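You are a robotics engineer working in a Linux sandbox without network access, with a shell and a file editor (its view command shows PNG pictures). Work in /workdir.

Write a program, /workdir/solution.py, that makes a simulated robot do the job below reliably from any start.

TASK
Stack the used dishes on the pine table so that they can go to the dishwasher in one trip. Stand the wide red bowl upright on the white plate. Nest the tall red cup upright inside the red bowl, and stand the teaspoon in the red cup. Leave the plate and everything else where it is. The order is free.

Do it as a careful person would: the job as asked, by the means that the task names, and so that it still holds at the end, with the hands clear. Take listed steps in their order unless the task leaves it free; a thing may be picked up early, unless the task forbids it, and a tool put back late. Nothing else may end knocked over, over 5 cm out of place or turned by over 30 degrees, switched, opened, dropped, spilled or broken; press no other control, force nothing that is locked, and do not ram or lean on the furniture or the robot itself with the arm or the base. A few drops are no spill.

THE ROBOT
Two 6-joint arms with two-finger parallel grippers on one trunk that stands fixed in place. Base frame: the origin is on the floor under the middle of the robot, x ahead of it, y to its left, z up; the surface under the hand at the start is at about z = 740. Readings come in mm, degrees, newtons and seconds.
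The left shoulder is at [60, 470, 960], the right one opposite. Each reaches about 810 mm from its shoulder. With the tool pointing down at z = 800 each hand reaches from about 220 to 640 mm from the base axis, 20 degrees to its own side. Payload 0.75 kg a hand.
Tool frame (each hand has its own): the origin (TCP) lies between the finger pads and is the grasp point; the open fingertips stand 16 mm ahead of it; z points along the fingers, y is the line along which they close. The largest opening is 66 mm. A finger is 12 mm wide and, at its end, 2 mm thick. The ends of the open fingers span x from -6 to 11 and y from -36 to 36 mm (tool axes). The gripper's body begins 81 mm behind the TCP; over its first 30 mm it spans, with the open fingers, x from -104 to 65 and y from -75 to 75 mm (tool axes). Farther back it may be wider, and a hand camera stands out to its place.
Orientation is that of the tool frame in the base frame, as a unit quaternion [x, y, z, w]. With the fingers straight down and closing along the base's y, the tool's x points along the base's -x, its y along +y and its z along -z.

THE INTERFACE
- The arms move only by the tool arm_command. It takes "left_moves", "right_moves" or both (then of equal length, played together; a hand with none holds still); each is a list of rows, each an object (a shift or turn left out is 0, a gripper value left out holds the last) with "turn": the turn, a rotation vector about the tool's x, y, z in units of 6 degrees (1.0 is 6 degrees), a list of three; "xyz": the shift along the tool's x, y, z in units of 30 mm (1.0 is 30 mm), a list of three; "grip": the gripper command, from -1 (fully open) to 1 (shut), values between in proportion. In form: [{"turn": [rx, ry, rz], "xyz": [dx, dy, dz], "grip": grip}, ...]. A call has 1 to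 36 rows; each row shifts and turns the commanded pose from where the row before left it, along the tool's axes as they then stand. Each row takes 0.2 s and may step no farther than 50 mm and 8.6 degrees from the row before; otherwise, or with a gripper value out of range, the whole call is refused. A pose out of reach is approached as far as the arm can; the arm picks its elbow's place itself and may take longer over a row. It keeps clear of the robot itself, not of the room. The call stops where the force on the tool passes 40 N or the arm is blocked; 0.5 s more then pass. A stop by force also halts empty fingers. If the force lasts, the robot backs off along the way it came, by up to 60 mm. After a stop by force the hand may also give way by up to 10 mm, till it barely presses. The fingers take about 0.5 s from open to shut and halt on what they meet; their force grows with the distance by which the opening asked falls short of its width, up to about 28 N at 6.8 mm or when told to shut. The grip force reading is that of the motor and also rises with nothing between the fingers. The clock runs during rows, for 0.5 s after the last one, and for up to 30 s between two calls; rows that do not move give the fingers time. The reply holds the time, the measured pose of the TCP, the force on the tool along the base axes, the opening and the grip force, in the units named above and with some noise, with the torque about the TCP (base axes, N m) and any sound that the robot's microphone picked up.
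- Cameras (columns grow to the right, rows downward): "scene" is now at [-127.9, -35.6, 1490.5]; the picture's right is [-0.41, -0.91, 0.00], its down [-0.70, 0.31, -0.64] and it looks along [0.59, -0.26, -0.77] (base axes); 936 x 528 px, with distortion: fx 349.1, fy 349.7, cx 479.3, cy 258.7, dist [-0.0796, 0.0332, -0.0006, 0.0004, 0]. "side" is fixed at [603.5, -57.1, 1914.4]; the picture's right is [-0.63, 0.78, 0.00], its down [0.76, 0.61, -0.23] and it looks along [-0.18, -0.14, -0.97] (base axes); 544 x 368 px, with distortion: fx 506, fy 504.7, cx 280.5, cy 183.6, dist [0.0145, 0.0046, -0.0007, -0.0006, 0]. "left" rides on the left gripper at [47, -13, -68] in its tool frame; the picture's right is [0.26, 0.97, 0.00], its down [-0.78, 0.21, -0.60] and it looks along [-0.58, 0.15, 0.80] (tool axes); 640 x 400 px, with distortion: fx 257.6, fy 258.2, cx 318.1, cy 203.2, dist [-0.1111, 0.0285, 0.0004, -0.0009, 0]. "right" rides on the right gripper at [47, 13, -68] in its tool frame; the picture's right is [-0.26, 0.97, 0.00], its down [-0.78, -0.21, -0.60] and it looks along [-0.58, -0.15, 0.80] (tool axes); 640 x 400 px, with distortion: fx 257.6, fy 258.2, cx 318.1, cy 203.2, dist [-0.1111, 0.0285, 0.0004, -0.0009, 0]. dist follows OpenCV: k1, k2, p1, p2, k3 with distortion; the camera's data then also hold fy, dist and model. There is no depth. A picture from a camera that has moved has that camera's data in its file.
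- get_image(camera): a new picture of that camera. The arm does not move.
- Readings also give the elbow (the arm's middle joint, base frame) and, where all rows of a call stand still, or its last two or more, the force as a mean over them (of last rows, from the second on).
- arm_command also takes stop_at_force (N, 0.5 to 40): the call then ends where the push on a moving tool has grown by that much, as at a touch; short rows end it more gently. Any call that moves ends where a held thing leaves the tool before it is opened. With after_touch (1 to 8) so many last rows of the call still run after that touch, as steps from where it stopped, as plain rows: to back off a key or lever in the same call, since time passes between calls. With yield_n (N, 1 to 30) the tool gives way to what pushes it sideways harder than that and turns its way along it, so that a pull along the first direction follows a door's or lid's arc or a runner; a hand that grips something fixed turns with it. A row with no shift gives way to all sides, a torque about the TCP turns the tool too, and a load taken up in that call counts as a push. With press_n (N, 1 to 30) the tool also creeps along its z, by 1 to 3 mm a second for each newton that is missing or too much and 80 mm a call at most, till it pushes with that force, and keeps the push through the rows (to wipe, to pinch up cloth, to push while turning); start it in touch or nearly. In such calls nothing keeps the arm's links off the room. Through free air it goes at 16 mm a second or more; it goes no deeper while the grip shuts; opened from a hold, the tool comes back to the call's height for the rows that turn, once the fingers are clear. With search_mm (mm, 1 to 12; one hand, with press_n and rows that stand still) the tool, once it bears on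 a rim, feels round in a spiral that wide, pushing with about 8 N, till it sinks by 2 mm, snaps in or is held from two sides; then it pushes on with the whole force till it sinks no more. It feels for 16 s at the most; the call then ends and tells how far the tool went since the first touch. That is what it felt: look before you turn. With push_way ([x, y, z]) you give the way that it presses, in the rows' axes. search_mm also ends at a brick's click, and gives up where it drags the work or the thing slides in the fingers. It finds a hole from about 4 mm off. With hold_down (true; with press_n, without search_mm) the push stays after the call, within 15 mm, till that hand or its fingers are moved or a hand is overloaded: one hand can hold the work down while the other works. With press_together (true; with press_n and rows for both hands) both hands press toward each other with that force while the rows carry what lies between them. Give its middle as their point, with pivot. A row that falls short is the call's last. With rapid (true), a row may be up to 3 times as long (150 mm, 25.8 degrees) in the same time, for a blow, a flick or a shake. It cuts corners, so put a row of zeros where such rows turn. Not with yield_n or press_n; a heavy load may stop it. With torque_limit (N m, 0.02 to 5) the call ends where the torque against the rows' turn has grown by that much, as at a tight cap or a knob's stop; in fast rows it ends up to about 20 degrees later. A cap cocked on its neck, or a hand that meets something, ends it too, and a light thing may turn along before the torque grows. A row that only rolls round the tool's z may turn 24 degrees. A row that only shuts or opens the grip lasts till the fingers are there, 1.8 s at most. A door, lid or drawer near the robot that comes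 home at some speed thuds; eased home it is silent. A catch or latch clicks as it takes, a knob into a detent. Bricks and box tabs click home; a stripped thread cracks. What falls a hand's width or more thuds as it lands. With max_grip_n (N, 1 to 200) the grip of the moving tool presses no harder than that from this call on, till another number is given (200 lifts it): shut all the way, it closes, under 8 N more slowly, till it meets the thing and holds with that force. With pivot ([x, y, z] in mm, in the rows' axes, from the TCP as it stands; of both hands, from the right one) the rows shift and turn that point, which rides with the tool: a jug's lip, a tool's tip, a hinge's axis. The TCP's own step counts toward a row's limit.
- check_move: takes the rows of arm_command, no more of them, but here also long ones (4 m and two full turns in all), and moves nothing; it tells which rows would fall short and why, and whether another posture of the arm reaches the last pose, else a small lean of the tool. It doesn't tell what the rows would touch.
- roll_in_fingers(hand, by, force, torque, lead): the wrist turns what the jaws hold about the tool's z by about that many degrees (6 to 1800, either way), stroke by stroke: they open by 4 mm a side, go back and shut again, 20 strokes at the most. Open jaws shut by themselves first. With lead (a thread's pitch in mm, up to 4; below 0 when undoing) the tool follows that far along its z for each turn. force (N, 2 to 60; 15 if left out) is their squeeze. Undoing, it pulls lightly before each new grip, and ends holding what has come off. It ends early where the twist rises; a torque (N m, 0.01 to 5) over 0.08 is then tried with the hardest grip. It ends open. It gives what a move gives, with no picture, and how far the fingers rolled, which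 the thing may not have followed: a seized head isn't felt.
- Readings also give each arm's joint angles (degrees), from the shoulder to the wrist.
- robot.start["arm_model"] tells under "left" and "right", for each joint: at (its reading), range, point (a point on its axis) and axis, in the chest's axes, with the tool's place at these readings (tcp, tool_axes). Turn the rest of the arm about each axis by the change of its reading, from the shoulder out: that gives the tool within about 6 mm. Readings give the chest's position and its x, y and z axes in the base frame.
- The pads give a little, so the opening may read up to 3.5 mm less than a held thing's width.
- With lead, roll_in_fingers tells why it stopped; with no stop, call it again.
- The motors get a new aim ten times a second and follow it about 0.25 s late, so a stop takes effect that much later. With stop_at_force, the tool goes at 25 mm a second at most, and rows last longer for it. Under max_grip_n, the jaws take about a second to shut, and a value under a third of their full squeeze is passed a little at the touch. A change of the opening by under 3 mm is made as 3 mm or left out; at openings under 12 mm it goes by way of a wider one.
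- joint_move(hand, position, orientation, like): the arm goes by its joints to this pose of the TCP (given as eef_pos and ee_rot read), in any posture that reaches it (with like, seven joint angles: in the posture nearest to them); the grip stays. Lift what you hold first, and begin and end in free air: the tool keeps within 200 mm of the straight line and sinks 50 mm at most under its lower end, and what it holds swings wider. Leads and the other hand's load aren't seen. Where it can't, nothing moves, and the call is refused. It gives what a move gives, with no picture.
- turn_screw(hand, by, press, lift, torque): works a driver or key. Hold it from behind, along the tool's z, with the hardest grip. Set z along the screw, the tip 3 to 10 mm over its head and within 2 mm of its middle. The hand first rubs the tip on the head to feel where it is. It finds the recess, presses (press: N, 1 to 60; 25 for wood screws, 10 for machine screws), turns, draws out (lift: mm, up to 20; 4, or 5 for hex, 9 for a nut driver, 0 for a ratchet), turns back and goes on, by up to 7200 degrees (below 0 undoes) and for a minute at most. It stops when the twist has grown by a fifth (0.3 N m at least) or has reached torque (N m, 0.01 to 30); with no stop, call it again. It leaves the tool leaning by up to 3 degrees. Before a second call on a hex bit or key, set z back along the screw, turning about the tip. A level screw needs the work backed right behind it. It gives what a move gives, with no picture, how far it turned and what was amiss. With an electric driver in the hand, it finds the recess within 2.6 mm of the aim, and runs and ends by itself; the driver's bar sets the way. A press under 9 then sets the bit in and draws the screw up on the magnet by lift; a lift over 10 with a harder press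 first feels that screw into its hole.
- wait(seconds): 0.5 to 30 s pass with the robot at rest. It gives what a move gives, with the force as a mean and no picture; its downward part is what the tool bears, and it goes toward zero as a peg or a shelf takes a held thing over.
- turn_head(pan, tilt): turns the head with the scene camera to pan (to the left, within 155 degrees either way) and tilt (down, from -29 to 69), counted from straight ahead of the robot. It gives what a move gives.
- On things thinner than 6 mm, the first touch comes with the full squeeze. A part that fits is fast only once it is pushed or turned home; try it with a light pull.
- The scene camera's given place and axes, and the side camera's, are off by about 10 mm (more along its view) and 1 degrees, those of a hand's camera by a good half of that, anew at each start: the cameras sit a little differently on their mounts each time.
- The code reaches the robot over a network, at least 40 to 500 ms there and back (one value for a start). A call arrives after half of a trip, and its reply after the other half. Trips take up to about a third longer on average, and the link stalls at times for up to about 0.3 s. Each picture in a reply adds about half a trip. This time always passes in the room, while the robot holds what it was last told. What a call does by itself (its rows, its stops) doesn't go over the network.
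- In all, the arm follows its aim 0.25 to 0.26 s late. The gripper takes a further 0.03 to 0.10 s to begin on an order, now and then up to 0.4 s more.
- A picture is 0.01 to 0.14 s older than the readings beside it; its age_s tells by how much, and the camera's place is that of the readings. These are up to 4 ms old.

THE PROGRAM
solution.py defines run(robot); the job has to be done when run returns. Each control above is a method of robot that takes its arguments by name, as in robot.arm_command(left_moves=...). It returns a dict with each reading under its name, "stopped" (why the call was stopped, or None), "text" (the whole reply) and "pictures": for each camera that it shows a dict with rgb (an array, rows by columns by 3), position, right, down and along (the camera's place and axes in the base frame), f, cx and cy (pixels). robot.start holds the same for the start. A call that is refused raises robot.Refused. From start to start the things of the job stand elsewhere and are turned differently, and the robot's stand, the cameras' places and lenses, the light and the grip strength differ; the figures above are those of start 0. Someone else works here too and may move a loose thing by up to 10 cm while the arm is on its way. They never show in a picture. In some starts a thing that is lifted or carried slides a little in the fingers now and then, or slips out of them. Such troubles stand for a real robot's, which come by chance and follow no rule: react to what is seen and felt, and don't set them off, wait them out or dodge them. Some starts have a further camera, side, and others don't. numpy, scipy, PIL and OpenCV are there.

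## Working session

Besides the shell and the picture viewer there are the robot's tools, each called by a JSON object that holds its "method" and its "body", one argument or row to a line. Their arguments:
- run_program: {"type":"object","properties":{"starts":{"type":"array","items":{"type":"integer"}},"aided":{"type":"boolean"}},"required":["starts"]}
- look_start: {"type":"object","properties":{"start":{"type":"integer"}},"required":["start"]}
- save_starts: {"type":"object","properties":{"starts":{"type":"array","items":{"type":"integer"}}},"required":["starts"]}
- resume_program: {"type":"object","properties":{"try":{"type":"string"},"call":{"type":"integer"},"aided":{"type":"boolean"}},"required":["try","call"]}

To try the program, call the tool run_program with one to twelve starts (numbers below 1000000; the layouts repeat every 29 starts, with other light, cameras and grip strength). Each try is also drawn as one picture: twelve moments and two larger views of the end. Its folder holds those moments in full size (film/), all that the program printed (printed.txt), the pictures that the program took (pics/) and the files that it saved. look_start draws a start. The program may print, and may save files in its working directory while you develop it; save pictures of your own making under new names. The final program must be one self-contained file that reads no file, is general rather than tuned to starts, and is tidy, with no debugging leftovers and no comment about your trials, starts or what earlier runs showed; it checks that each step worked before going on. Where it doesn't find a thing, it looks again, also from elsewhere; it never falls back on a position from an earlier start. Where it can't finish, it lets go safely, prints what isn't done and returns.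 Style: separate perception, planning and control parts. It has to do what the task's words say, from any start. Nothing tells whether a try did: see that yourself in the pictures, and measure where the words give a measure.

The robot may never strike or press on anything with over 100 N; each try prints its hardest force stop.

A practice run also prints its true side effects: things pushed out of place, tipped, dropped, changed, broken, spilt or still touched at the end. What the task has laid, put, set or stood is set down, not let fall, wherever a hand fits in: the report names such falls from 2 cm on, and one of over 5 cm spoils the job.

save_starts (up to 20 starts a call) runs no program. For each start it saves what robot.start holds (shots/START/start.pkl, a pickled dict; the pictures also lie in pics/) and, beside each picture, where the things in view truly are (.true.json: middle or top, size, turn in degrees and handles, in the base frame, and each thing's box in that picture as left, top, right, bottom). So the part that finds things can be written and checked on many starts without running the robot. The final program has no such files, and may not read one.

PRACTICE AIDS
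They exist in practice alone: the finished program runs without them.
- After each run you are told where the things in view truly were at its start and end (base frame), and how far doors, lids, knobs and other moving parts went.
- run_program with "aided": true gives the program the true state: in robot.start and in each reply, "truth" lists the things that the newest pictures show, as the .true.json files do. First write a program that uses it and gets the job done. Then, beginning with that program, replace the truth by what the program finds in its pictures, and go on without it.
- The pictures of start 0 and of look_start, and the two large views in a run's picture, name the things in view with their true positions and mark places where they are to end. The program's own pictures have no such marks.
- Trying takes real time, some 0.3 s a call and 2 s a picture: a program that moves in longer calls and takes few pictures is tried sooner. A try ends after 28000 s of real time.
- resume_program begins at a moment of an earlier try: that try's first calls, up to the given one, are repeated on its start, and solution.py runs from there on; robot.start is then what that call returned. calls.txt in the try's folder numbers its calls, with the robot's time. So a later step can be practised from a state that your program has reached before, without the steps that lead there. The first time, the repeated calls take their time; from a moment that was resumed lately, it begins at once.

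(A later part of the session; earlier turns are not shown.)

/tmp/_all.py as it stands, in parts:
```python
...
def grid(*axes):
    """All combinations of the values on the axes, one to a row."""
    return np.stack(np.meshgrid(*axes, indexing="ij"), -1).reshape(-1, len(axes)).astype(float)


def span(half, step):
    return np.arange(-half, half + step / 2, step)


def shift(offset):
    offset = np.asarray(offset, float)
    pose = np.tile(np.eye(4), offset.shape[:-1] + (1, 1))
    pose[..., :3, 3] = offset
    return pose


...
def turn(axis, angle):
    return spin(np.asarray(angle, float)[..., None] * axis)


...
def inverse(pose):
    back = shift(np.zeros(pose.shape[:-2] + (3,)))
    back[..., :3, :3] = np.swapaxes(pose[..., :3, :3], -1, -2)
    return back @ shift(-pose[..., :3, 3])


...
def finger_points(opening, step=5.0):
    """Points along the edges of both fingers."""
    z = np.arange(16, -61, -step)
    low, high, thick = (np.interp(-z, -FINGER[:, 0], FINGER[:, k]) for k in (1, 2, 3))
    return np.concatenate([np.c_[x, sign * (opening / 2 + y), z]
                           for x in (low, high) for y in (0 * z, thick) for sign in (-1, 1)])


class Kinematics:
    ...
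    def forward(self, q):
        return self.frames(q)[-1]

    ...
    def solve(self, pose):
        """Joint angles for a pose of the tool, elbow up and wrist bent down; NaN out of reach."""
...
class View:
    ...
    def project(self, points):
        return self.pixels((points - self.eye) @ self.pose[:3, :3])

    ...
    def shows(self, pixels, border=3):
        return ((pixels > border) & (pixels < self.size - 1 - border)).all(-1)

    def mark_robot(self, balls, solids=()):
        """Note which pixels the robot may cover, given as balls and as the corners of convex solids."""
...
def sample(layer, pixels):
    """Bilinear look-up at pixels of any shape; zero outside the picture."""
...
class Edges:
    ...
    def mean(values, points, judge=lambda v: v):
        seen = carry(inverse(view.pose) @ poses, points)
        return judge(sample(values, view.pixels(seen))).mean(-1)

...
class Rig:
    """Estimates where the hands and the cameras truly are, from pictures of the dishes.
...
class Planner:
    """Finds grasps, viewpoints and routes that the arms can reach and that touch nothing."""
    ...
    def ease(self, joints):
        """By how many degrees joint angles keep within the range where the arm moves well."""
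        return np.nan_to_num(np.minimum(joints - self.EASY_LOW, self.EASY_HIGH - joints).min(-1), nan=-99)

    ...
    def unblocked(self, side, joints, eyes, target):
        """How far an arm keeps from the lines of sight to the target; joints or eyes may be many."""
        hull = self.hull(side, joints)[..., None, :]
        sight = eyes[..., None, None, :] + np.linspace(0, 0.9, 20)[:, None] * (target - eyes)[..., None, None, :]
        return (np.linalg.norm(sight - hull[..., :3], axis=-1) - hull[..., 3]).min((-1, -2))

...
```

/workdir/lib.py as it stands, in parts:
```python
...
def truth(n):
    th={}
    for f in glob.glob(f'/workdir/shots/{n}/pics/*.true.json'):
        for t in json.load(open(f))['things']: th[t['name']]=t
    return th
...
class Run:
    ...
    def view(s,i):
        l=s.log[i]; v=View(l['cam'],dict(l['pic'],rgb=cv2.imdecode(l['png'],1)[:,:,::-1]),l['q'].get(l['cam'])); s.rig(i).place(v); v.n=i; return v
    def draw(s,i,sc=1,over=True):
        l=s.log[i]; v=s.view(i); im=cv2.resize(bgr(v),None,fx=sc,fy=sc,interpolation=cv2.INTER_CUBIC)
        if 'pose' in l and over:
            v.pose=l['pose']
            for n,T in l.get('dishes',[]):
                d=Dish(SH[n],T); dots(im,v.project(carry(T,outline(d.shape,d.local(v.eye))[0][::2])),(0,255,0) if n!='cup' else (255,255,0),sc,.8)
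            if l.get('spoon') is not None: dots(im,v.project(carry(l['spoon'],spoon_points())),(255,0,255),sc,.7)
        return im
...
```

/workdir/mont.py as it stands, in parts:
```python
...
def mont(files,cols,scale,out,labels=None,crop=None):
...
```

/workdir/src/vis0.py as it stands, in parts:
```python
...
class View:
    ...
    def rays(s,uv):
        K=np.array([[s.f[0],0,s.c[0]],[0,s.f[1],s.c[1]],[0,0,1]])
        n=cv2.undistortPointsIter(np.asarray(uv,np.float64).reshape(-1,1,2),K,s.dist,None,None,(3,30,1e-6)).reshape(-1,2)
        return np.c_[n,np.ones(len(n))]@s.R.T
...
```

```bash
cd /workdir; cat src/p4_control.py src/p5_job.py src/x3.py src/dev.py build.sh lib.py show.py
```

```text
# ======================================================================================
# Control
# ======================================================================================

FAST, STEADY, SLOW, CREEP = 36.0, 20.0, 10.0, 4.0  # mm a row
HEAD = (0.0, 52.0)


class Arm:
    """One arm. Poses are where the hand truly is, by the rig's estimate."""

    def __init__(self, body, side):
        self.body, self.side = body, side
        self.kinematics = body.rig.kinematics[side]
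        self.command = self.joints  # the joint angles that the motors aim at
        self.trim = np.zeros(6)  # added to a command, against sag and friction

    def reading(self, name):
        return self.body.readings[f"{self.side}_{name}"]

    @property
    def joints(self):
        return np.array(self.reading("joint angles"))[Kinematics.JOINTS]

    @property
    def pose(self):
        return self.body.rig.hand_pose(self.side, self.joints)

    @property
    def opening(self):
        return self.reading("grip_width")

    def send(self, rows, **options):
        self.body.readings = self.body.robot.arm_command(**{f"{self.side}_moves": rows}, **options)
        if self.body.readings["stopped"]:
            self.command, self.trim = self.joints, np.zeros(6)
            raise Trouble(f"the {self.side} arm stopped: {self.body.readings['stopped']}")

    def follow(self, waypoints, pace):
        """Move through joint angles, at pace mm a row."""
        corners = np.r_[[self.command], np.atleast_2d(waypoints) + self.trim]
        if not np.isfinite(corners).all():
            raise Trouble(f"out of the {self.side} arm's reach")
        dense = resample(corners, np.arange(len(corners)), np.linspace(0, len(corners) - 1, 12 * len(corners) - 11))
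        shifts, turns = self._steps(dense)
        effort = np.maximum(np.linalg.norm(shifts, axis=1), 5 * np.linalg.norm(turns, axis=1)) / pace
        effort = np.r_[0, np.cumsum(effort + 1e-6)]
        path = resample(dense, effort, np.linspace(0, effort[-1], int(effort[-1]) + 2))
        rows = [{"xyz": (d / 30).tolist(), "turn": (r / 6).tolist()} for d, r in zip(*self._steps(path))]
        for first in range(0, len(rows), 36):
            self.send(rows[first:first + 36])
        self.command = path[-1]

    def _steps(self, path):
        poses = self.kinematics.forward(path)
        steps = inverse(poses[:-1]) @ poses[1:]
        return steps[:, :3, 3], rotvec_of(steps)

    def line(self, pose, pace):
        """Move the hand in a straight line."""
        start = self.body.rig.hand_pose(self.side, self.command - self.trim)
        self.follow(self.body.rig.joints_for(self.side, blend(start, pose, np.linspace(0.125, 1, 8))), pace)

    def settle(self, pose, tolerance=2.0, tries=4):
        """In free air, trim the command until the readings show the hand at the pose."""
        wanted = self.body.rig.joints_for(self.side, pose)
        for _ in range(tries):
            miss = inverse(pose) @ self.pose
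            if np.linalg.norm(miss[:3, 3]) < tolerance and np.linalg.norm(rotvec_of(miss)) < tolerance:
                return
            self.trim = np.clip(self.trim + 0.8 * (wanted - self.joints), -3, 3)
            self.follow(wanted, SLOW)

    def reach(self, pose, pace=SLOW, **limits):
        self.line(pose, pace)
        self.settle(pose, **limits)

    def grip(self, opening, **options):
        self.send([{"grip": 1 - 2 * opening / FULL_OPENING}], **options)


class Body:
    """The robot with its newest readings, its cameras and the rig that calibrates them."""

    def __init__(self, robot):
        self.robot, self.readings = robot, robot.start
        chest = np.array(robot.start["chest position"])
        self.rig = Rig({side: Kinematics(robot.start["arm_model"][side], chest) for side in SIDES})
        self.arms = {side: Arm(self, side) for side in SIDES}

    def look(self, camera):
        picture = self.robot.get_image(camera=camera)["pictures"][camera]
        view = View(camera, picture, self.arms[camera].joints if camera in SIDES else None)
        return self.place(view)

    def place(self, view):
        self.rig.place(view)
        balls, fingers = [], []
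        for side, arm in self.arms.items():
            balls.append(self.rig.kinematics[side].links(arm.joints))
            if side != view.camera:
                balls.append(as_balls(carry(arm.pose, HAND_BALLS[:, :3]), HAND_BALLS[:, 3]))
            points = finger_points(arm.opening)
            for finger in (points[points[:, 1] * sign >= 0] for sign in (-1, 1)):
                if (carry(inverse(view.pose) @ arm.pose, finger)[:, 2] > 0).all() or side == view.camera:
                    fingers.append(carry(arm.pose, finger))
        view.mark_robot(np.concatenate(balls), fingers)
        return view

    def turn_head(self, pan, tilt):
        self.readings = self.robot.turn_head(pan=pan, tilt=tilt)


# ======================================================================================
# The job
# ======================================================================================

class Job:
    def __init__(self, robot):
        self.body = Body(robot)
        self.rig, self.arms = self.body.rig, self.body.arms
        self.planner = Planner(self.rig)
        self.scene = Scene()

    def travel(self, side, joints):
        arm = self.arms[side]
        arm.trim = np.zeros(6)
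        arm.follow(self.planner.travel(side, arm.joints, joints, self.scene, arm.opening,
                                       self.arms[other_side(side)].joints), FAST)

    def observe(self, cameras=("scene", *SIDES), held=None):
        views = [self.body.look(camera) for camera in cameras]
        found = find_dishes(self.rig, views, self.scene.dishes, held)
        self.scene.dishes.update(found)
        return found

    def calibrate(self):
        self.body.turn_head(*HEAD)
        for side in SIDES:
            self.travel(side, self.planner.home(side))
        self.observe(["scene"])
        overview = self.body.look("scene")
        self.head = overview.eye
        for side, arm in self.arms.items():
            seen = [arm.joints]
            mounts = []
            middle = np.mean([dish.foot for dish in self.scene.dishes.values()], 0) + 40 * Z
            joints, _ = self.planner.viewpoints(side, middle, (380, 460), self.scene, self.arms[other_side(side)].joints)
            joints = joints[(np.abs(joints[:, 3]) < 70) & (np.abs(joints[:, 5]) < 110) & (self.rig.hand_pose(side, joints)[:, 2, 3] > 980)]
            for k in range(3):
                if k:
                    novelty = np.linalg.norm((joints[:, None] - np.array(seen)) * [1, 1, 1, 0.7, 1, 0.3], axis=-1).min(1)
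                    seen.append(joints[np.argmax(novelty)])
                    self.travel(side, seen[-1])
                view = self.body.look(side)
                displacement, contrast = find_mount(view, arm.kinematics.forward(arm.joints), arm.opening)
                if contrast > 0.35:
                    self.rig.learn_mount(side, displacement)
                dishes = list(self.scene.dishes.values())
                fitted, _ = self.rig.fit([overview, view], dishes, True, [np.zeros(3), self.rig.aim(view, dishes)])
                self.scene.dishes = {dish.shape: dish for dish in fitted}
            self.travel(side, self.planner.home(side))

    def watch(self, side, target, sweep, spots):
        sweep = np.r_[[self.arms[other_side(side)].joints], sweep[::3], sweep[-1:]]
        self.travel(side, self.planner.lookout(side, self.arms[side].joints, target, sweep, self.scene, self.head, spots))

    def move_dish(self, shape):
        support = SUPPORT[shape]
        plan = self.planner.dish_transfer(self.scene.dishes[shape], self.scene.dishes[support].foot + SEAT[shape] * Z, self.scene)
        arm = self.arms[plan.side]
        self.watch(other_side(plan.side), plan.goal[:3, 3] + 40 * Z, plan.sweep, [plan.goal[:3, 3] + 40 * Z, self.scene.dishes[shape].foot + 40 * Z])
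        self.travel(plan.side, self.rig.joints_for(plan.side, self.scene.dishes[shape].pose @ plan.standoff))
        self.observe(["scene", plan.side])
        arm.grip(OPENING[shape])
        dish = self.scene.dishes[shape]
        arm.reach(dish.pose @ plan.standoff, tolerance=4)
        arm.reach(dish.pose @ plan.grip)
        dish = self.observe(["scene", plan.side])[shape]
        arm.settle(dish.pose @ plan.grip)
        arm.grip(0)
        held = inverse(arm.pose) @ dish.pose
        arm.reach(shift(25 * Z) @ arm.pose, tolerance=5)
        dish = self.observe(held=Dish(shape, arm.pose @ held, (6, 6, 5)))[shape]
        held = inverse(arm.pose) @ dish.pose
        above = shift((25 if shape is BOWL else 45) * Z) @ plan.goal
        path = self.planner.carry_route(plan.side, dish.pose, above, inverse(held), shape.skin(), self.scene.without(shape))
        arm.follow(path, STEADY)
        for gap in (12, 0):
            dish = self.observe(held=Dish(shape, arm.pose @ held, (6, 6, 5)))[shape]
            held = inverse(arm.pose) @ dish.pose
            goal = plan.goal.copy()
            goal[:3, 3] = self.scene.dishes[support].foot + (SEAT[shape] + gap) * Z
            arm.reach(goal @ inverse(held))
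        for k in range(4):
            self.observe(held=Dish(shape, arm.pose @ held, (6, 6, 5)))
            arm.line(shift(-3 * (k + 1) * Z) @ goal @ inverse(held), CREEP)
        self.observe(held=Dish(shape, arm.pose @ held, (6, 6, 5)))
        arm.grip(OPENING[shape])
        arm.line(goal @ inverse(held) @ inverse(plan.grip) @ plan.standoff, SLOW)
        arm.grip(FULL_OPENING)
        for side in (plan.side, other_side(plan.side)):
            self.travel(side, self.planner.home(side))
        self.observe()


def run(robot):
    job = Job(robot)
    job.calibrate()
    job.observe()
    job.move_dish(BOWL)
    job.move_dish(CUP)
def run(robot):
    job = Job(robot); job.calibrate()
    views = [job.body.look(c) for c in ('scene', 'left', 'right')]
    S, sc = find_spoon(views); S0 = S
    side = 'left'; arm = job.arms[side]; rig = job.rig
    def tr():
        t = [t for t in robot.get_image(camera='side' if 'side' in robot.start['pictures'] else 'scene')['truth'] if t['name'] == 'teaspoon']
        return (t[0]['tilt'], t[0]['foot_top_z']) if t else None
    def down():
        arm.send([{}] * 6, press_n=3, push_way=(arm.kinematics.forward(arm.joints)[:3, :3].T @ -Z).tolist())
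    first = True
    for rep in range(2):
      for hold, roll, force in ((18, 0, 200), (18, 0, 8), (18, 12, 200), (18, -12, 200), (26, 0, 200), (26, 0, 8), (18, 0, 14)):
        grip = spoon_grips(hold, (34,), (roll,))[0]
        q = rig.joints_for(side, shift(45 * Z) @ S @ grip)
        if first: job.travel(side, q); first = False
        else:
            job.body.readings = robot.joint_move(hand=side, position=arm.kinematics.forward(q)[:3, 3].tolist(), orientation=Rotation.from_matrix(arm.kinematics.forward(q)[:3, :3]).as_quat().tolist()); arm.command = q; arm.trim *= 0
        arm.grip(40, max_grip_n=force)
        S, sc = refine_spoon([job.body.look(side)], S, 12)
        arm.reach(shift(14 * Z) @ S @ grip, tolerance=3)
        S, sc = refine_spoon([job.body.look(side)], S, 4)
        arm.grip(SPOON_OPENING)
        arm.reach(shift(8 * Z) @ S @ grip, tolerance=3); down(); arm.grip(0); W = [arm.opening]; F = arm.reading('grip_force')
        P = arm.pose; arm.command = arm.joints; arm.trim *= 0
        arm.line(shift(60 * Z) @ P, SLOW); W.append(arm.opening); a = tr()
        up = shift(150 * Z) @ S0 @ turn(Y, 40) @ grip
        arm.line(up, STEADY); W.append(arm.opening)
        arm.line(shift(40 * Z) @ S0 @ grip, STEADY); W.append(arm.opening); b = tr()
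        arm.reach(shift(14 * Z) @ S0 @ grip, tolerance=4); down(); arm.grip(SPOON_OPENING); arm.command = arm.joints; arm.trim *= 0
        arm.line(shift(45 * Z) @ S0 @ grip, SLOW); S = S0
        log('RESULT', hold, roll, force, f'score {sc:.2f} F {F}', W, a, b, 'after', tr())


# ---------------- development wrapper (not part of the final program) ----------------
import pickle, sys, traceback, time as _time
_run = run
def run(robot):
    np.set_printoptions(suppress=True, precision=1, linewidth=220)
    out = open('out.txt', 'w'); G = globals(); LOG = []; state = {}
    real_print = print
    def log(*a): real_print(f"[{state['body'].readings['t']:6.1f}]" if 'body' in state else '', *a, file=out, flush=True)
    G['log'] = log
    G['print'] = lambda *a: (real_print(*a), log('PRINT', *a))
    def wrap(owner, name, after=None, before=None):
        f = getattr(owner, name) if not isinstance(owner, dict) else owner[name]
        def g(*a, **k):
            if before: before(*a, **k)
            r = f(*a, **k)
            if after: after(r, *a, **k)
            return r
        if isinstance(owner, dict): owner[name] = g
        else: setattr(owner, name, g)
    wrap(Body, '__init__', after=lambda r, s, *a: state.update(body=s))
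    def look(self, camera):
        r = self.robot.get_image(camera=camera); picture = r['pictures'][camera]
        view = View(camera, picture, self.arms[camera].joints if camera in SIDES else None); self.place(view)
        view.n = len(LOG); state['truth'] = r.get('truth')
        pic = {k: v for k, v in picture.items() if k != 'rgb'}
        LOG.append(dict(cam=camera, pic=pic, png=cv2.imencode('.png', np.asarray(picture['rgb'])[:, :, ::-1])[1], q={s: a.joints for s, a in self.arms.items()}, w={s: a.opening for s, a in self.arms.items()},
                        truth=r.get('truth'), state=self.rig.state.copy(), info=self.rig.information.copy(), t=self.readings['t']))
        return view
    Body.look = look
    def fitted(r, rig, views, dishes, *a, **k):
        tr = {t['name'].split()[-1]: t for t in state.get('truth') or []}
        txt = ''
        for d, c in zip(*r):
            txt += f" | {d.shape.name} {d.foot} t{d.tilt:.1f} {c[0]:.0f}/{c[1]:.0f}"
            if d.shape.name in tr: t = tr[d.shape.name]; txt += f" err{d.pose[:3, 3] + d.pose[:3, 2] * d.shape.height / 2 - t['centre']} T{t.get('tilt')}"
        log('   fit', [(v.camera[0] + str(v.n)) for v in views], 'L' if rig.state is not state.get('old') else '-', txt); state['old'] = rig.state
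        for v in views: LOG[v.n].update(pose=v.pose, dishes=[(d.shape.name, d.pose) for d in r[0]], guess=[(d.shape.name, d.pose, d.doubt) for d in dishes])
    wrap(Rig, 'fit', after=fitted)
    def moved(r, arm, way, pace):
        aim = arm.body.rig.hand_pose(arm.side, arm.command - arm.trim); m = inverse(aim) @ arm.pose
        log(f"      {arm.side[0]} pace{pace:.0f} at", arm.pose[:3, 3], 'off', arm.pose[:3, 3] - aim[:3, 3], f"{np.linalg.norm(rotvec_of(m)):.1f}deg", 'F', arm.reading('contact_force'), 'w', arm.opening)
    wrap(Arm, 'follow', after=moved)
    wrap(Arm, 'grip', after=lambda r, arm, w, **k: log(f"   {arm.side} grip {w} ->", arm.opening, arm.reading('grip_force'), arm.pose[:3, 3]))
    wrap(Trouble, '__init__', before=lambda s, *a: log('TROUBLE', *a))
    for name in [n for n in vars(Job) if callable(vars(Job)[n]) and not n.startswith('_') and n not in ('observe', 'travel')]:
        wrap(Job, name, before=lambda s, *a, name=name, **k: log(name, *[getattr(x, 'name', x) for x in a if isinstance(x, (str, Shape, int, float))]))
    if 'dev_hooks' in G: G['dev_hooks'](wrap, log, LOG, state)
    t0 = _time.time()
    try: _run(robot)
    except Exception: log(traceback.format_exc()); real_print('CRASH', traceback.format_exc()[-900:])
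    finally:
        log('real time', round(_time.time() - t0), 'pictures', len(LOG))
        pickle.dump(dict(log=LOG, model=robot.start['arm_model'], chest=robot.start['chest position']), open('log.pkl', 'wb'))
#!/bin/bash
# ./build.sh        -> dev build (logging);   ./build.sh final -> clean program
cd /workdir
if [ "$1" = final ]; then cat src/p[1-9]_*.py > solution.py; else cat src/p[1-9]_*.py $1 src/dev.py > solution.py; fi
python3 -m py_compile solution.py && wc -l solution.py
import sys,pickle,json,time,glob,os
from mont import mont
_src=''.join(open(f).read() for f in sorted(glob.glob('/workdir/src/p[1-9]_*.py')))
open('/tmp/_all.py','w').write(_src)
exec(compile(_src,'/tmp/_all.py','exec'))
np.set_printoptions(suppress=True,precision=1,linewidth=220)
NM={'side plate':PLATE,'red bowl':BOWL,'red cup':CUP}
def start(n): return pickle.load(open(f'/workdir/shots/{n}/start.pkl','rb'))
def truth(n):
    th={}
    for f in glob.glob(f'/workdir/shots/{n}/pics/*.true.json'):
        for t in json.load(open(f))['things']: th[t['name']]=t
    return th
def readT(r,side):
    T=np.eye(4); T[:3,:3]=Rotation.from_quat(r[side+'_ee_rot']).as_matrix(); T[:3,3]=r[side+'_eef_pos']; return T
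def bgr(v): return np.ascontiguousarray(v.image[:,:,::-1].astype(np.uint8))
def dots(im,px,col=(0,255,0),s=1,r=1):
    for p in np.reshape(px,(-1,2)):
        if np.all(np.abs(p)<5000): cv2.circle(im,(int((p[0]+.5)*s*16-8),int((p[1]+.5)*s*16-8)),int(r*16),col,-1,cv2.LINE_AA,4)
SH={s.name:s for s in (PLATE,BOWL,CUP)}
def rundir(n): return sorted(glob.glob(f'/workdir/runs/{int(n):03d}_*'))[0] if str(n).isdigit() else glob.glob(f'/workdir/runs/{n}*')[0]
class Run:
    def __init__(s,n):
        s.dir=rundir(n); d=pickle.load(open(s.dir+'/log.pkl','rb')); s.log=d['log']; s.kin={k:Kinematics(d['model'][k],np.array(d['chest'])) for k in SIDES}
    def rig(s,i):
        r=Rig(s.kin); r.state=s.log[i]['state'].copy(); r.information=s.log[i]['info'].copy(); return r
    def view(s,i):
        l=s.log[i]; v=View(l['cam'],dict(l['pic'],rgb=cv2.imdecode(l['png'],1)[:,:,::-1]),l['q'].get(l['cam'])); s.rig(i).place(v); v.n=i; return v
    def draw(s,i,sc=1,over=True):
        l=s.log[i]; v=s.view(i); im=cv2.resize(bgr(v),None,fx=sc,fy=sc,interpolation=cv2.INTER_CUBIC)
        if 'pose' in l and over:
            v.pose=l['pose']
            for n,T in l.get('dishes',[]):
                d=Dish(SH[n],T); dots(im,v.project(carry(T,outline(d.shape,d.local(v.eye))[0][::2])),(0,255,0) if n!='cup' else (255,255,0),sc,.8)
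            if l.get('spoon') is not None: dots(im,v.project(carry(l['spoon'],spoon_points())),(255,0,255),sc,.7)
        return im
    def show(s,idx,cols=3,sc=1,out='/workdir/v/a.png',over=True):
        ims=[]
        for i in idx:
            im=s.draw(i,sc,over)
            if s.log[i]['cam']=='scene': im=im[int(40*sc):int(440*sc),int(150*sc):int(790*sc)]
            ims.append(im)
        mont(ims,cols,1,out,[f"{i} {s.log[i]['cam']} t{s.log[i]['t']:.0f}" for i in idx])
from lib import *
r=Run(sys.argv[1]); idx=eval(sys.argv[2]); idx=list(idx) if not isinstance(idx,int) else [idx]
r.show(idx,int(sys.argv[3]) if len(sys.argv)>3 else 3,float(sys.argv[4]) if len(sys.argv)>4 else .9,over=len(sys.argv)<6)
```

```bash
cd /workdir; ls runs/012_start13 runs/012_start23 | head -40; sed -n '/RESULT 18 0 200/,$p' runs/012_start13/out.txt | cut -c1-220 | head -60; echo; grep -v "   fit" runs/012_start23/out.txt | cut -c1-200 | sed -n 10,140p
```

```text
runs/012_start13:
calls.txt
film
film.png
log.pkl
out.txt
pics
printed.txt
solution.py

runs/012_start23:
calls.txt
film
film.png
log.pkl
out.txt
pics
printed.txt
solution.py
[  62.1] RESULT 18 0 200 score 0.62 F 28.2 [8.0, 7.7, 1.3, 1.3] (87, [735.0, 793.0]) (89, [743.0, 777.0]) after (13, [737.0, 758.0])
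[  64.5]    left grip 40 -> 40.3 0.1 [544.  263.6 781.1]
[  66.8]       l pace10 at [555.4 266.2 769.8] off [-1.4  1.3 -2.5] 0.5deg F [0.4, -0.6, 4.7] w 40.3
[  67.7]       l pace10 at [554.6 265.8 768.4] off [-2.3  0.9 -3.9] 0.8deg F [-1.9, 2.0, 2.8] w 40.3
[  68.6]       l pace10 at [555.3 264.4 769.4] off [-1.5 -0.5 -2.9] 0.4deg F [-0.5, -1.5, 3.2] w 40.3
[  69.6]       l pace10 at [555.3 264.4 769.4] off [-1.6 -0.4 -2.9] 0.3deg F [-4.3, -0.1, -0.2] w 40.3
[  70.5]       l pace10 at [554.9 265.5 769.1] off [-1.9  0.6 -3.2] 0.7deg F [-9.6, 1.9, 1.7] w 40.3
[  72.5]    left grip 26.0 -> 25.6 0.1 [556.2 265.9 769.7]
[  73.6]       l pace10 at [558.1 265.6 770.9] off [0.3 1.2 4.6] 0.3deg F [-10.2, 4.6, 6.4] w 25.3
[  74.5]       l pace10 at [558.  265.6 767. ] off [0.1 1.2 0.7] 0.4deg F [-8.1, 3.6, 8.5] w 25.3
[  78.6]    left grip 0 -> 8.3 9.2 [560.3 265.4 762.2]
[  81.2] TROUBLE the left arm stopped: stopped in row 7 (left hand): the held thing left the tool; the commanded pose is now the measured one
[  81.2] Traceback (most recent call last):
  File "solution.py", line 1334, in run
    try: _run(robot)
         ~~~~^^^^^^^
  File "solution.py", line 1277, in run
    arm.line(shift(60 * Z) @ P, SLOW); W.append(arm.opening); a = tr()
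    ~~~~~~~~^^^^^^^^^^^^^^^^^^^^^^^^^
  File "solution.py", line 1101, in line
    self.follow(self.body.rig.joints_for(self.side, blend(start, pose, np.linspace(0.125, 1, 8))), pace)
    ~~~~~~~~~~~^^^^^^^^^^^^^^^^^^^^^^^^^^^^^^^^^^^^^^^^^^^^^^^^^^^^^^^^^^^^^^^^^^^^^^^^^^^^^^^^^^^^^^^^^
  File "solution.py", line 1300, in g
    r = f(*a, **k)
  File "solution.py", line 1090, in follow
    self.send(rows[first:first + 36])
    ~~~~~~~~~^^^^^^^^^^^^^^^^^^^^^^^^
  File "solution.py", line 1076, in send
    raise Trouble(f"the {self.side} arm stopped: {self.body.readings['stopped']}")
<run_path>.Trouble: the left arm stopped: stopped in row 7 (left hand): the held thing left the tool; the commanded pose is now the measured one

[  81.2] real time 93 pictures 15

[  33.5]       l pace36 at [402.1 307.  805.6] off [3.7 5.8 2.3] 0.8deg F [0.1, 0.5, 5.5] w 66.1
[  34.6]    left grip 40 -> 40.0 0.1 [402.3 306.  804.3]
[  36.5]       l pace10 at [396.9 301.8 771.8] off [-0.5  5.2 -0.5] 1.0deg F [-9.7, 2.5, 5.9] w 40.0
[  37.4]       l pace10 at [400.  296.8 772.5] off [2.6 0.2 0.2] 0.7deg F [0.0, 1.1, 5.5] w 40.0
[  39.0]    left grip 26.0 -> 26.0 0.1 [400.3 297.3 771.2]
[  39.9]       l pace10 at [399.6 296.  766.7] off [2.3 0.  0.4] 0.8deg F [-0.4, 1.8, 6.7] w 26.0
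[  43.4]    left grip 0 -> 8.1 28.5 [398.2 295.5 761.2]
[  45.3]       l pace10 at [395.4 297.  806.5] off [ -2.8   1.5 -14.7] 1.3deg F [7.4, -2.4, -9.8] w 8.1
[  48.6]       l pace20 at [393.7 295.4 879.2] off [ -2.7   3.  -16.9] 1.8deg F [0.1, 1.0, -8.7] w 8.1
[  51.5]       l pace20 at [401.9 300.7 795.6] off [ 3.5 -0.4 -2.7] 1.2deg F [-1.7, -0.3, 3.1] w 8.1
[  53.2]       l pace10 at [398.7 300.1 769.6] off [ 0.3 -1.  -2.7] 0.5deg F [-4.6, 1.3, 6.7] w 8.1
[  56.4]    left grip 26.0 -> 25.5 0.0 [398.7 301.  761.5]
[  58.1]       l pace10 at [396.9 301.3 791.1] off [ -1.5   0.1 -12.2] 0.9deg F [11.0, -2.8, -9.7] w 26.3
[  58.1] RESULT 18 0 200 score 0.59 F 28.5 [8.1, 8.1, 8.1, 8.1] (1, [784.0, 800.0]) (2, [771.0, 789.0]) after (0, [740.0, 754.0])
[  60.5]    left grip 40 -> 40.3 0.1 [392.6 301.9 791.5]
[  62.7]       l pace10 at [394.4 302.9 769.1] off [-4.5  0.9 -3.2] 0.8deg F [-10.3, 0.9, 6.4] w 40.3
[  63.6]       l pace10 at [396.9 302.7 769.1] off [-2.   0.7 -3.2] 0.5deg F [-7.9, 1.5, 3.2] w 40.3
[  64.5]       l pace10 at [398.2 302.6 769.6] off [-0.7  0.6 -2.7] 0.3deg F [-7.6, 0.7, 1.5] w 40.3
[  66.5]    left grip 26.0 -> 25.2 0.1 [399.7 302.7 770.2]
[  67.4]       l pace10 at [402.5 300.2 768.9] off [4.6 0.6 2.6] 0.5deg F [-0.8, 1.1, 5.8] w 25.2
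[  68.4]       l pace10 at [399.4 299.5 766.8] off [ 1.5 -0.1  0.5] 0.6deg F [4.5, 1.1, 3.8] w 25.2
[  76.6]    left grip 0 -> 20.7 6.4 [398.7 300.1 761.5]
[  78.5]       l pace10 at [395.8 300.7 806.5] off [ -2.9   0.6 -15.1] 1.3deg F [10.9, -2.4, -8.8] w 0.0
[  81.8]       l pace20 at [392.  295.5 879.1] off [ -4.4   3.  -16.9] 2.3deg F [-0.9, 1.2, -9.8] w 0.0
[  84.7]       l pace20 at [400.9 300.8 797.1] off [ 2.5 -0.3 -1.2] 0.8deg F [1.5, -1.9, 4.1] w 0.0
[  86.4]       l pace10 at [396.5 299.9 769.6] off [-1.9 -1.2 -2.7] 0.5deg F [-5.8, 2.0, 4.8] w 0.0
[  89.4]    left grip 26.0 -> 25.8 0.0 [396.7 299.6 763.6]
[  91.0]       l pace10 at [396.7 301.8 790.4] off [ -1.7   0.7 -12.9] 1.1deg F [9.2, -3.7, -10.5] w 26.0
[  91.0] RESULT 18 0 8 score 0.59 F 6.4 [20.7, 0.0, 0.0, 0.0] (0, [740.0, 754.0]) (0, [740.0, 754.0]) after (5, [739.0, 755.0])
[  93.7]    left grip 40 -> 40.0 0.0 [388.9 302.3 793.8]
[  95.5]       l pace10 at [403.5 301.9 772.1] off [-4.5  1.  -3. ] 0.7deg F [-9.9, 0.1, 6.1] w 40.0
[  96.5]       l pace10 at [407.8 300.8 773.1] off [-0.2 -0.  -1.9] 0.2deg F [-9.7, 0.6, 5.0] w 40.0
[  98.0]    left grip 26.0 -> 26.0 0.0 [408.1 300.7 773.4]
[  98.9]       l pace10 at [406.9 298.9 769. ] off [-0.5  0.5 -0. ] 0.4deg F [-6.7, 2.6, 6.7] w 26.0
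[ 101.9]    left grip 0 -> 0.0 22.1 [406.9 298.7 762.2]
[ 103.9]       l pace10 at [405.9 298.7 810.9] off [ -1.   -0.  -11.3] 0.8deg F [10.2, -2.2, -8.8] w 0.0
[ 107.1]       l pace20 at [390.6 294.8 882.2] off [ -1.6   3.2 -15.9] 1.5deg F [0.2, 0.4, -10.2] w 0.0
[ 110.1]       l pace20 at [398.6 301.5 801.2] off [ 4.1 -0.5  0.2] 1.3deg F [1.5, -0.8, 4.3] w 0.0
[ 111.7]       l pace10 at [395.7 301.6 774.5] off [ 1.2 -0.4 -0.5] 0.6deg F [0.0, 0.2, 6.1] w 0.0
[ 114.8]    left grip 26.0 -> 26.0 0.0 [394.5 301.9 765.3]
[ 116.5]       l pace10 at [392.7 301.8 795.3] off [ -1.8  -0.2 -10.7] 1.1deg F [7.4, -3.5, -9.9] w 26.0
[ 116.5] RESULT 18 12 200 score 0.64 F 22.1 [0.0, 0.0, 0.0, 0.0] (18, [736.0, 759.0]) (18, [736.0, 759.0]) after (18, [736.0, 759.0])
[ 119.3]    left grip 40 -> 40.0 0.0 [398.6 302.6 801.8]
[ 121.3]       l pace10 at [420.8 294.9 770.3] off [-3.4  2.3 -4.7] 0.8deg F [-13.3, 2.2, 4.1] w 40.0
[ 122.3]       l pace10 at [422.8 293.8 773.1] off [-1.3  1.2 -1.9] 0.4deg F [-12.7, 3.4, 4.1] w 40.0
[ 123.8]    left grip 26.0 -> 26.0 0.1 [423.8 293.5 773.8]
[ 124.9]       l pace10 at [421.8 292.5 769.3] off [-1.   1.7  0.2] 1.1deg F [-11.7, 3.1, 6.2] w 26.0
[ 127.9]    left grip 0 -> 0.0 21.4 [424.7 291.4 763.3]
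[ 130.0]       l pace10 at [419.3 291.5 806.5] off [ -5.4   0.1 -16.8] 2.0deg F [5.7, -2.7, -8.6] w 0.0
[ 133.2]       l pace20 at [397.8 292.4 882. ] off [ -2.2   2.5 -16.1] 2.2deg F [-0.4, 1.0, -8.6] w 0.0
[ 136.2]       l pace20 at [404.6 298.6 801.3] off [ 2.3 -1.6  0.3] 0.7deg F [-3.2, -0.4, 3.7] w 0.0
[ 137.8]       l pace10 at [401.  298.9 774.2] off [-1.3 -1.4 -0.8] 0.5deg F [-5.2, 1.0, 5.6] w 0.0
[ 140.9]    left grip 26.0 -> 26.0 0.0 [400.9 298.6 765.5]
[ 142.6]       l pace10 at [399.9 299.7 792.8] off [ -2.4  -0.5 -13.2] 1.5deg F [4.6, -2.0, -9.1] w 26.0
[ 142.6] RESULT 18 -12 200 score 0.55 F 21.4 [0.0, 0.0, 0.0, 0.0] (0, [740.0, 754.0]) (0, [740.0, 754.0]) after (18, [736.0, 759.0])
[ 145.2]    left grip 40 -> 40.0 0.2 [390.8 295.6 790.3]
[ 147.7]       l pace10 at [412.6 292.4 768.5] off [-2.8  2.  -3.8] 1.0deg F [-12.0, 2.4, 4.1] w 40.0
[ 148.7]       l pace10 at [413.3 291.5 769.3] off [-2.1  1.1 -3. ] 0.4deg F [-10.7, 2.5, 3.8] w 40.0
[ 149.6]       l pace10 at [414.1 291.1 769.6] off [-1.3  0.7 -2.6] 0.3deg F [-0.9, 0.8, 1.3] w 40.0
[ 150.5]       l pace10 at [414.1 289.7 769.9] off [-1.3 -0.6 -2.4] 0.3deg F [-2.6, 1.4, -2.2] w 40.0
[ 151.9]    left grip 26.0 -> 26.0 0.1 [414.1 289.7 769.9]
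[ 152.8]       l pace10 at [415.2 285.9 769.6] off [ 1.8 -1.   3.3] 0.4deg F [3.0, 0.0, 2.9] w 26.0
[ 153.8]       l pace10 at [415.7 285.6 768.9] off [ 2.3 -1.3  2.6] 0.7deg F [-1.2, 1.0, 4.7] w 26.0
[ 154.7]       l pace10 at [414.1 285.7 767.8] off [ 0.7 -1.1  1.5] 0.5deg F [3.9, -0.5, 4.8] w 26.0
[ 157.8]    left grip 0 -> 7.0 28.1 [413.8 285.7 762.1]
[ 159.7]       l pace10 at [408.7 287.  804.8] off [ -5.1   1.2 -17.3] 1.8deg F [7.1, -2.0, -9.9] w 7.0
[ 163.2]       l pace20 at [391.7 289.8 872.5] off [ -3.5   3.3 -18.4] 2.3deg F [-0.5, 1.2, -9.1] w 7.0
[ 166.2]       l pace20 at [397.5 292.7 796. ] off [ 0.8 -0.6 -2.3] 0.7deg F [0.7, -1.7, 3.8] w 7.0
[ 167.8]       l pace10 at [395.6 294.2 769.5] off [-1.   0.9 -2.8] 0.4deg F [-3.1, 0.5, 6.0] w 7.0
[ 170.9]    left grip 26.0 -> 24.4 0.1 [393.  294.7 761.6]
[ 172.6]       l pace10 at [395.5 294.1 789.5] off [ -1.2   0.7 -13.8] 1.3deg F [3.6, -1.6, -9.5] w 26.0
[ 172.6] RESULT 26 0 200 score 0.58 F 28.1 [7.0, 7.0, 7.0, 7.0] (16, [780.0, 803.0]) (18, [769.0, 794.0]) after (18, [736.0, 759.0])
[ 174.8]    left grip 40 -> 40.0 0.0 [391.9 294.3 790.9]
[ 176.7]       l pace10 at [393.5 297.7 771.5] off [-0.6 -0.7 -0.8] 0.2deg F [3.6, -1.2, 5.0] w 40.0
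[ 178.9]    left grip 26.0 -> 24.9 0.1 [392.1 298.  769.4]
[ 179.8]       l pace10 at [390.6 298.4 764.1] off [-4.   1.7 -2.2] 0.8deg F [-10.1, 3.3, 7.7] w 24.9
[ 180.8]       l pace10 at [393.8 297.5 764.4] off [-0.8  0.8 -1.9] 0.3deg F [-9.3, 3.8, 5.7] w 24.9
[ 184.8]    left grip 0 -> 7.3 18.1 [396.4 296.3 761.1]
[ 187.5] TROUBLE the left arm stopped: stopped in row 6 (left hand): the held thing left the tool; the commanded pose is now the measured one
[ 187.5] Traceback (most recent call last):
  File "solution.py", line 1334, in run
    try: _run(robot)
         ~~~~^^^^^^^
  File "solution.py", line 1277, in run
    arm.line(shift(60 * Z) @ P, SLOW); W.append(arm.opening); a = tr()
    ~~~~~~~~^^^^^^^^^^^^^^^^^^^^^^^^^
  File "solution.py", line 1101, in line
    self.follow(self.body.rig.joints_for(self.side, blend(start, pose, np.linspace(0.125, 1, 8))), pace)
    ~~~~~~~~~~~^^^^^^^^^^^^^^^^^^^^^^^^^^^^^^^^^^^^^^^^^^^^^^^^^^^^^^^^^^^^^^^^^^^^^^^^^^^^^^^^^^^^^^^^^
  File "solution.py", line 1300, in g
    r = f(*a, **k)
  File "solution.py", line 1090, in follow
    self.send(rows[first:first + 36])
    ~~~~~~~~~^^^^^^^^^^^^^^^^^^^^^^^^
  File "solution.py", line 1076, in send
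    raise Trouble(f"the {self.side} arm stopped: {self.body.readings['stopped']}")
<run_path>.Trouble: the left arm stopped: stopped in row 6 (left hand): the held thing left the tool; the commanded pose is now the measured one

[ 187.5] real time 204 pictures 23
```

```bash
cd /workdir; cat mont.py; python3 -c "
from lib import *
for k,t in truth(16).items(): print(k,t)
r=Run('009_start1'); print(len(r.log), [(i,l['cam'][0]) for i,l in enumerate(r.log)])
ims=[r.draw(i,1,False) for i in (8,9,10)]+[r.draw(i,1,False) for i in (70,71,72)]
ims=[im if im.shape[1]==640 else cv2.resize(im,(709,400)) for im in ims]
mont(ims,3,.9,'/workdir/v/a.png',list('abcdef'))
"
```

```text
import sys,cv2,numpy as np
def mont(files,cols,scale,out,labels=None,crop=None):
    ims=[]
    for k,f in enumerate(files):
        im=cv2.imread(f) if isinstance(f,str) else f
        if crop: im=im[crop[1]:crop[3],crop[0]:crop[2]]
        im=cv2.resize(im,None,fx=scale,fy=scale,interpolation=cv2.INTER_AREA if scale<1 else cv2.INTER_CUBIC)
        if labels: cv2.putText(im,str(labels[k]),(4,16),0,0.55,(0,255,255),2)
        ims.append(im)
    h=max(i.shape[0] for i in ims); w=max(i.shape[1] for i in ims)
    rows=-(-len(ims)//cols)
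    M=np.zeros((rows*h,cols*w,3),np.uint8)
    for k,i in enumerate(ims): M[k//cols*h:k//cols*h+i.shape[0],k%cols*w:k%cols*w+i.shape[1]]=i
    cv2.imwrite(out,M)
red bowl {'name': 'red bowl', 'centre': [566.0, 231.0, 785.0], 'size': [128.0, 125.0, 89.0], 'yaw': -179.0, 'tilt': 0, 'foot_top_z': [740.0, 829.0], 'box': [248, 171, 327, 243]}
side plate {'name': 'side plate', 'centre': [390.0, 18.0, 750.0], 'size': [200.0, 197.0, 20.0], 'yaw': -92.0, 'tilt': 0, 'foot_top_z': [740.0, 760.0], 'box': [74, -8, 232, 136]}
red cup {'name': 'red cup', 'centre': [587.0, -166.0, 813.0], 'size': [72.0, 71.0, 146.0], 'yaw': 78.0, 'tilt': 0, 'foot_top_z': [740.0, 886.0], 'box': [10, 145, 94, 184]}
teaspoon {'name': 'teaspoon', 'centre': [424.0, 257.0, 747.0], 'size': [140.0, 29.0, 14.0], 'yaw': -79.0, 'tilt': 0, 'foot_top_z': [740.0, 754.0], 'handles': [[420.0, 276.0, 747.0]], 'box': [275, 106, 364, 124]}
73 [(0, 's'), (1, 's'), (2, 'l'), (3, 'l'), (4, 'l'), (5, 'r'), (6, 'r'), (7, 'r'), (8, 's'), (9, 'l'), (10, 'r'), (11, 's'), (12, 'l'), (13, 's'), (14, 'l'), (15, 's'), (16, 'l'), (17, 'r'), (18, 's'), (19, 'l'), (20, 'r'), (21, 's'), (22, 'l'), (23, 'r'), (24, 's'), (25, 'l'), (26, 'r'), (27, 's'), (28, 'l'), (29, 'r'), (30, 's'), (31, 'l'), (32, 'r'), (33, 's'), (34, 'l'), (35, 'r'), (36, 's'), (37, 'l'), (38, 'r'), (39, 's'), (40, 'l'), (41, 'r'), (42, 's'), (43, 'r'), (44, 's'), (45, 'r'), (46, 's'), (47, 'l'), (48, 'r'), (49, 's'), (50, 'l'), (51, 'r'), (52, 's'), (53, 'l'), (54, 'r'), (55, 's'), (56, 'l'), (57, 'r'), (58, 's'), (59, 'l'), (60, 'r'), (61, 's'), (62, 'l'), (63, 'r'), (64, 's'), (65, 'l'), (66, 'r'), (67, 's'), (68, 'l'), (69, 'r'), (70, 's'), (71, 'l'), (72, 'r')]
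```

View /workdir/v/a.png

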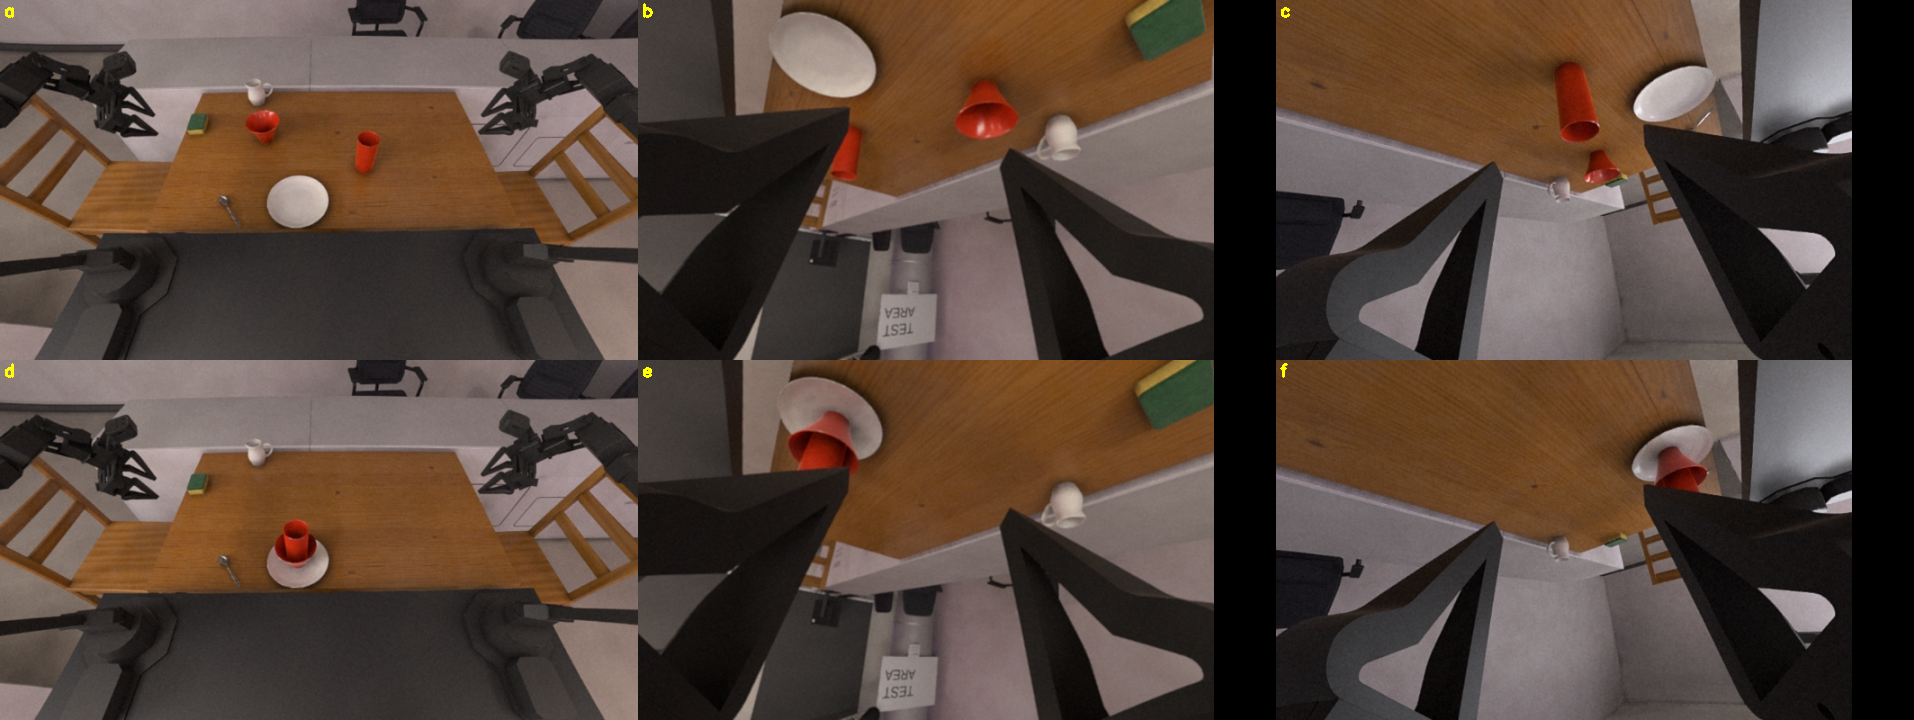

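```bash
cd /workdir
cat t8.py; cat > t9.py <<'E'
from lib import *
r=Run('009_start1'); rig=Rig(r.kin); P=Planner(rig)
pts=np.r_[grid(np.arange(280,720,40),span(400,50),[740,830]),grid(np.arange(280,480,40),np.arange(-320,90,40),[800,860,910])]
head=r.view(8); tab=grid(np.arange(230,760,40),span(450,50),[740])
res=[]
for side,i in (('right',10),):
    v=r.view(i); T0=r.kin[side].forward(v.joints); M=inverse(T0)@v.given
    v.pose=M; fp=finger_points(66); v.maps['dark']*=0; v.mark_robot(np.zeros((0,4)),[fp[fp[:,1]>0],fp[fp[:,1]<0]]); mask=v.maps['robot']
    for x,y,z,h,t,ro in grid([300,350,400,450],[-380,-430],[1050,1090,1130],[60,70,80,90],[10,20,30],[-20,0,20]):
        T=shift([x,y,z])@turn(Z,h)@turn(Y,180-t)@turn(Z,ro); q=r.kin[side].solve(T)
        if P.ease(q)<12: continue
        v.pose=T@M; px=v.project(pts); vis=v.shows(px,10)&(sample(mask,px)<.5)
        own=pts[:,1]<100
        blk=min(P.unblocked(side,q,head.eye,p) for p in tab[tab[:,1]<-300])
        res.append((vis.mean(),vis[-165:].mean(),blk,x,y,z,h,t,ro,q))
res.sort(key=lambda a:-a[0]-a[1])
for a in [a for a in res if a[2]>10][:15]: print(np.round(a[:3],2).tolist(),a[3:9],a[9])
T=shift([350,-400,1090])@turn(Z,62)@turn(Y,145); v.pose=T@M; px=v.project(pts); vis=v.shows(px,10)&(sample(mask,px)<.5); print(vis.mean(),vis[-165:].mean(),r.kin[side].solve(T))
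E
python3 t9.py | sed 's/np.float64//g'
```

```text
from lib import *
for g in END_GRIPS: P,f=spoon_in_cup(g); print(f,carry(P,np.array([SPOON_TIP,[14,0,0]])).ravel(),round(angle_between((P@g)[:3,2],-Z)))
for st in range(29):
    s=start(st); tr=truth(st)
    rig=Rig({k:Kinematics(s['arm_model'][k],np.array(s['chest position'])) for k in SIDES}); P=Planner(rig)
    c=np.array([*tr['side plate']['centre'][:2],740.]); t=tr['teaspoon']
    sc=Scene({PLATE:Dish(PLATE,shift(c)),BOWL:Dish(BOWL,shift(c+6.5*Z)),CUP:Dish(CUP,shift(c+25.5*Z))},lying_spoon([*t['centre'][:2],t['yaw']])); t0=time.time()
    p=P.spoon_transfer(sc); out=f"{st:2d} {t['centre'][:2]} {t['yaw']:5.0f} -> {c[:2]} "
    if p is None:
        r=P.spoon_relocation(sc,grid(np.arange(320,620,40),np.arange(-360,300,40),[740]))
        if r: sc.spoon=r.goal; p=P.spoon_transfer(sc); out+=f'RELOC {r.side[0]} m{r.merit:.0f} z{r.grip[:3,2].round(2).tolist()} to {carry(r.goal,SPOON_MIDDLE[None])[0,:2]} '
    out+=f'{p.side[0]} m{p.merit:4.1f} lean{angle_between(-p.grip[:3,2],Z):3.0f} flip{int(p.grip[1,1]<0)} fall{carry(p.goal,SPOON_TIP[None])[0,2]-772.5:3.0f} q{p.sweep[0].astype(int)}{p.sweep[-1].astype(int)}' if p else 'NONE '
    print(out,f'{time.time()-t0:.1f}s')
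[0.98, 1.0, 126.44] ((300.0), (-430.0), (1090.0), (60.0), (20.0), (-20.0)) [ -5.3 -28.8 113.8  18.1  86.5 -85.1]
[0.97, 1.0, 126.68] ((300.0), (-430.0), (1130.0), (60.0), (10.0), (-20.0)) [  2.6 -24.3 101.    8.5  97.8 -75.9]
[0.97, 1.0, 126.19] ((300.0), (-430.0), (1130.0), (60.0), (20.0), (-20.0)) [ -5.3 -27.6 105.2  18.1  93.6 -82.8]
[0.97, 1.0, 113.85] ((300.0), (-430.0), (1050.0), (60.0), (20.0), (-20.0)) [ -5.3 -28.9 121.5  18.4  79.3 -87.5]
[0.97, 0.99, 123.31] ((350.0), (-430.0), (1130.0), (70.0), (10.0), (-20.0)) [  1.5 -14.1  92.3   9.4  98.  -86.9]
[0.96, 1.0, 111.76] ((300.0), (-380.0), (1130.0), (60.0), (10.0), (-20.0)) [ 15.1 -22.9  99.9   7.1  95.8 -63.8]
[0.96, 1.0, 125.2] ((300.0), (-430.0), (1090.0), (80.0), (20.0), (0.0)) [ -6.8 -24.4 110.6  20.   92.5 -85.7]
[0.96, 1.0, 125.88] ((300.0), (-430.0), (1130.0), (80.0), (10.0), (0.0)) [  1.4 -22.3  99.4  10.  100.7 -76.5]
[0.96, 1.0, 125.0] ((300.0), (-430.0), (1130.0), (80.0), (20.0), (0.0)) [ -6.8 -23.4 102.1  20.3  99.5 -83.1]
[0.96, 1.0, 122.59] ((350.0), (-430.0), (1130.0), (90.0), (10.0), (0.0)) [  1.1 -11.9  90.2  10.2 101.4 -86.9]
[0.96, 1.0, 89.97] ((300.0), (-380.0), (1090.0), (60.0), (20.0), (-20.0)) [  8.5 -28.5 113.6  15.7  82.4 -71.8]
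[0.96, 1.0, 125.53] ((300.0), (-430.0), (1130.0), (70.0), (20.0), (-20.0)) [ -6.4 -25.6 103.7  19.5  96.5 -93.2]
[0.96, 1.0, 113.02] ((300.0), (-380.0), (1130.0), (80.0), (10.0), (0.0)) [ 13.4 -21.1  98.5   9.3  98.5 -64.9]
[0.96, 1.0, 116.87] ((300.0), (-430.0), (1050.0), (80.0), (30.0), (0.0)) [-14.7 -24.  120.8  30.   86.5 -97.4]
[0.96, 1.0, 127.08] ((300.0), (-430.0), (1090.0), (60.0), (10.0), (-20.0)) [  2.6 -25.5 109.7   8.4  90.4 -77. ]
0.7068645640074211 0.7090909090909091 [ -7.5 -22.9 114.   33.4  77.5 -73.6]
```

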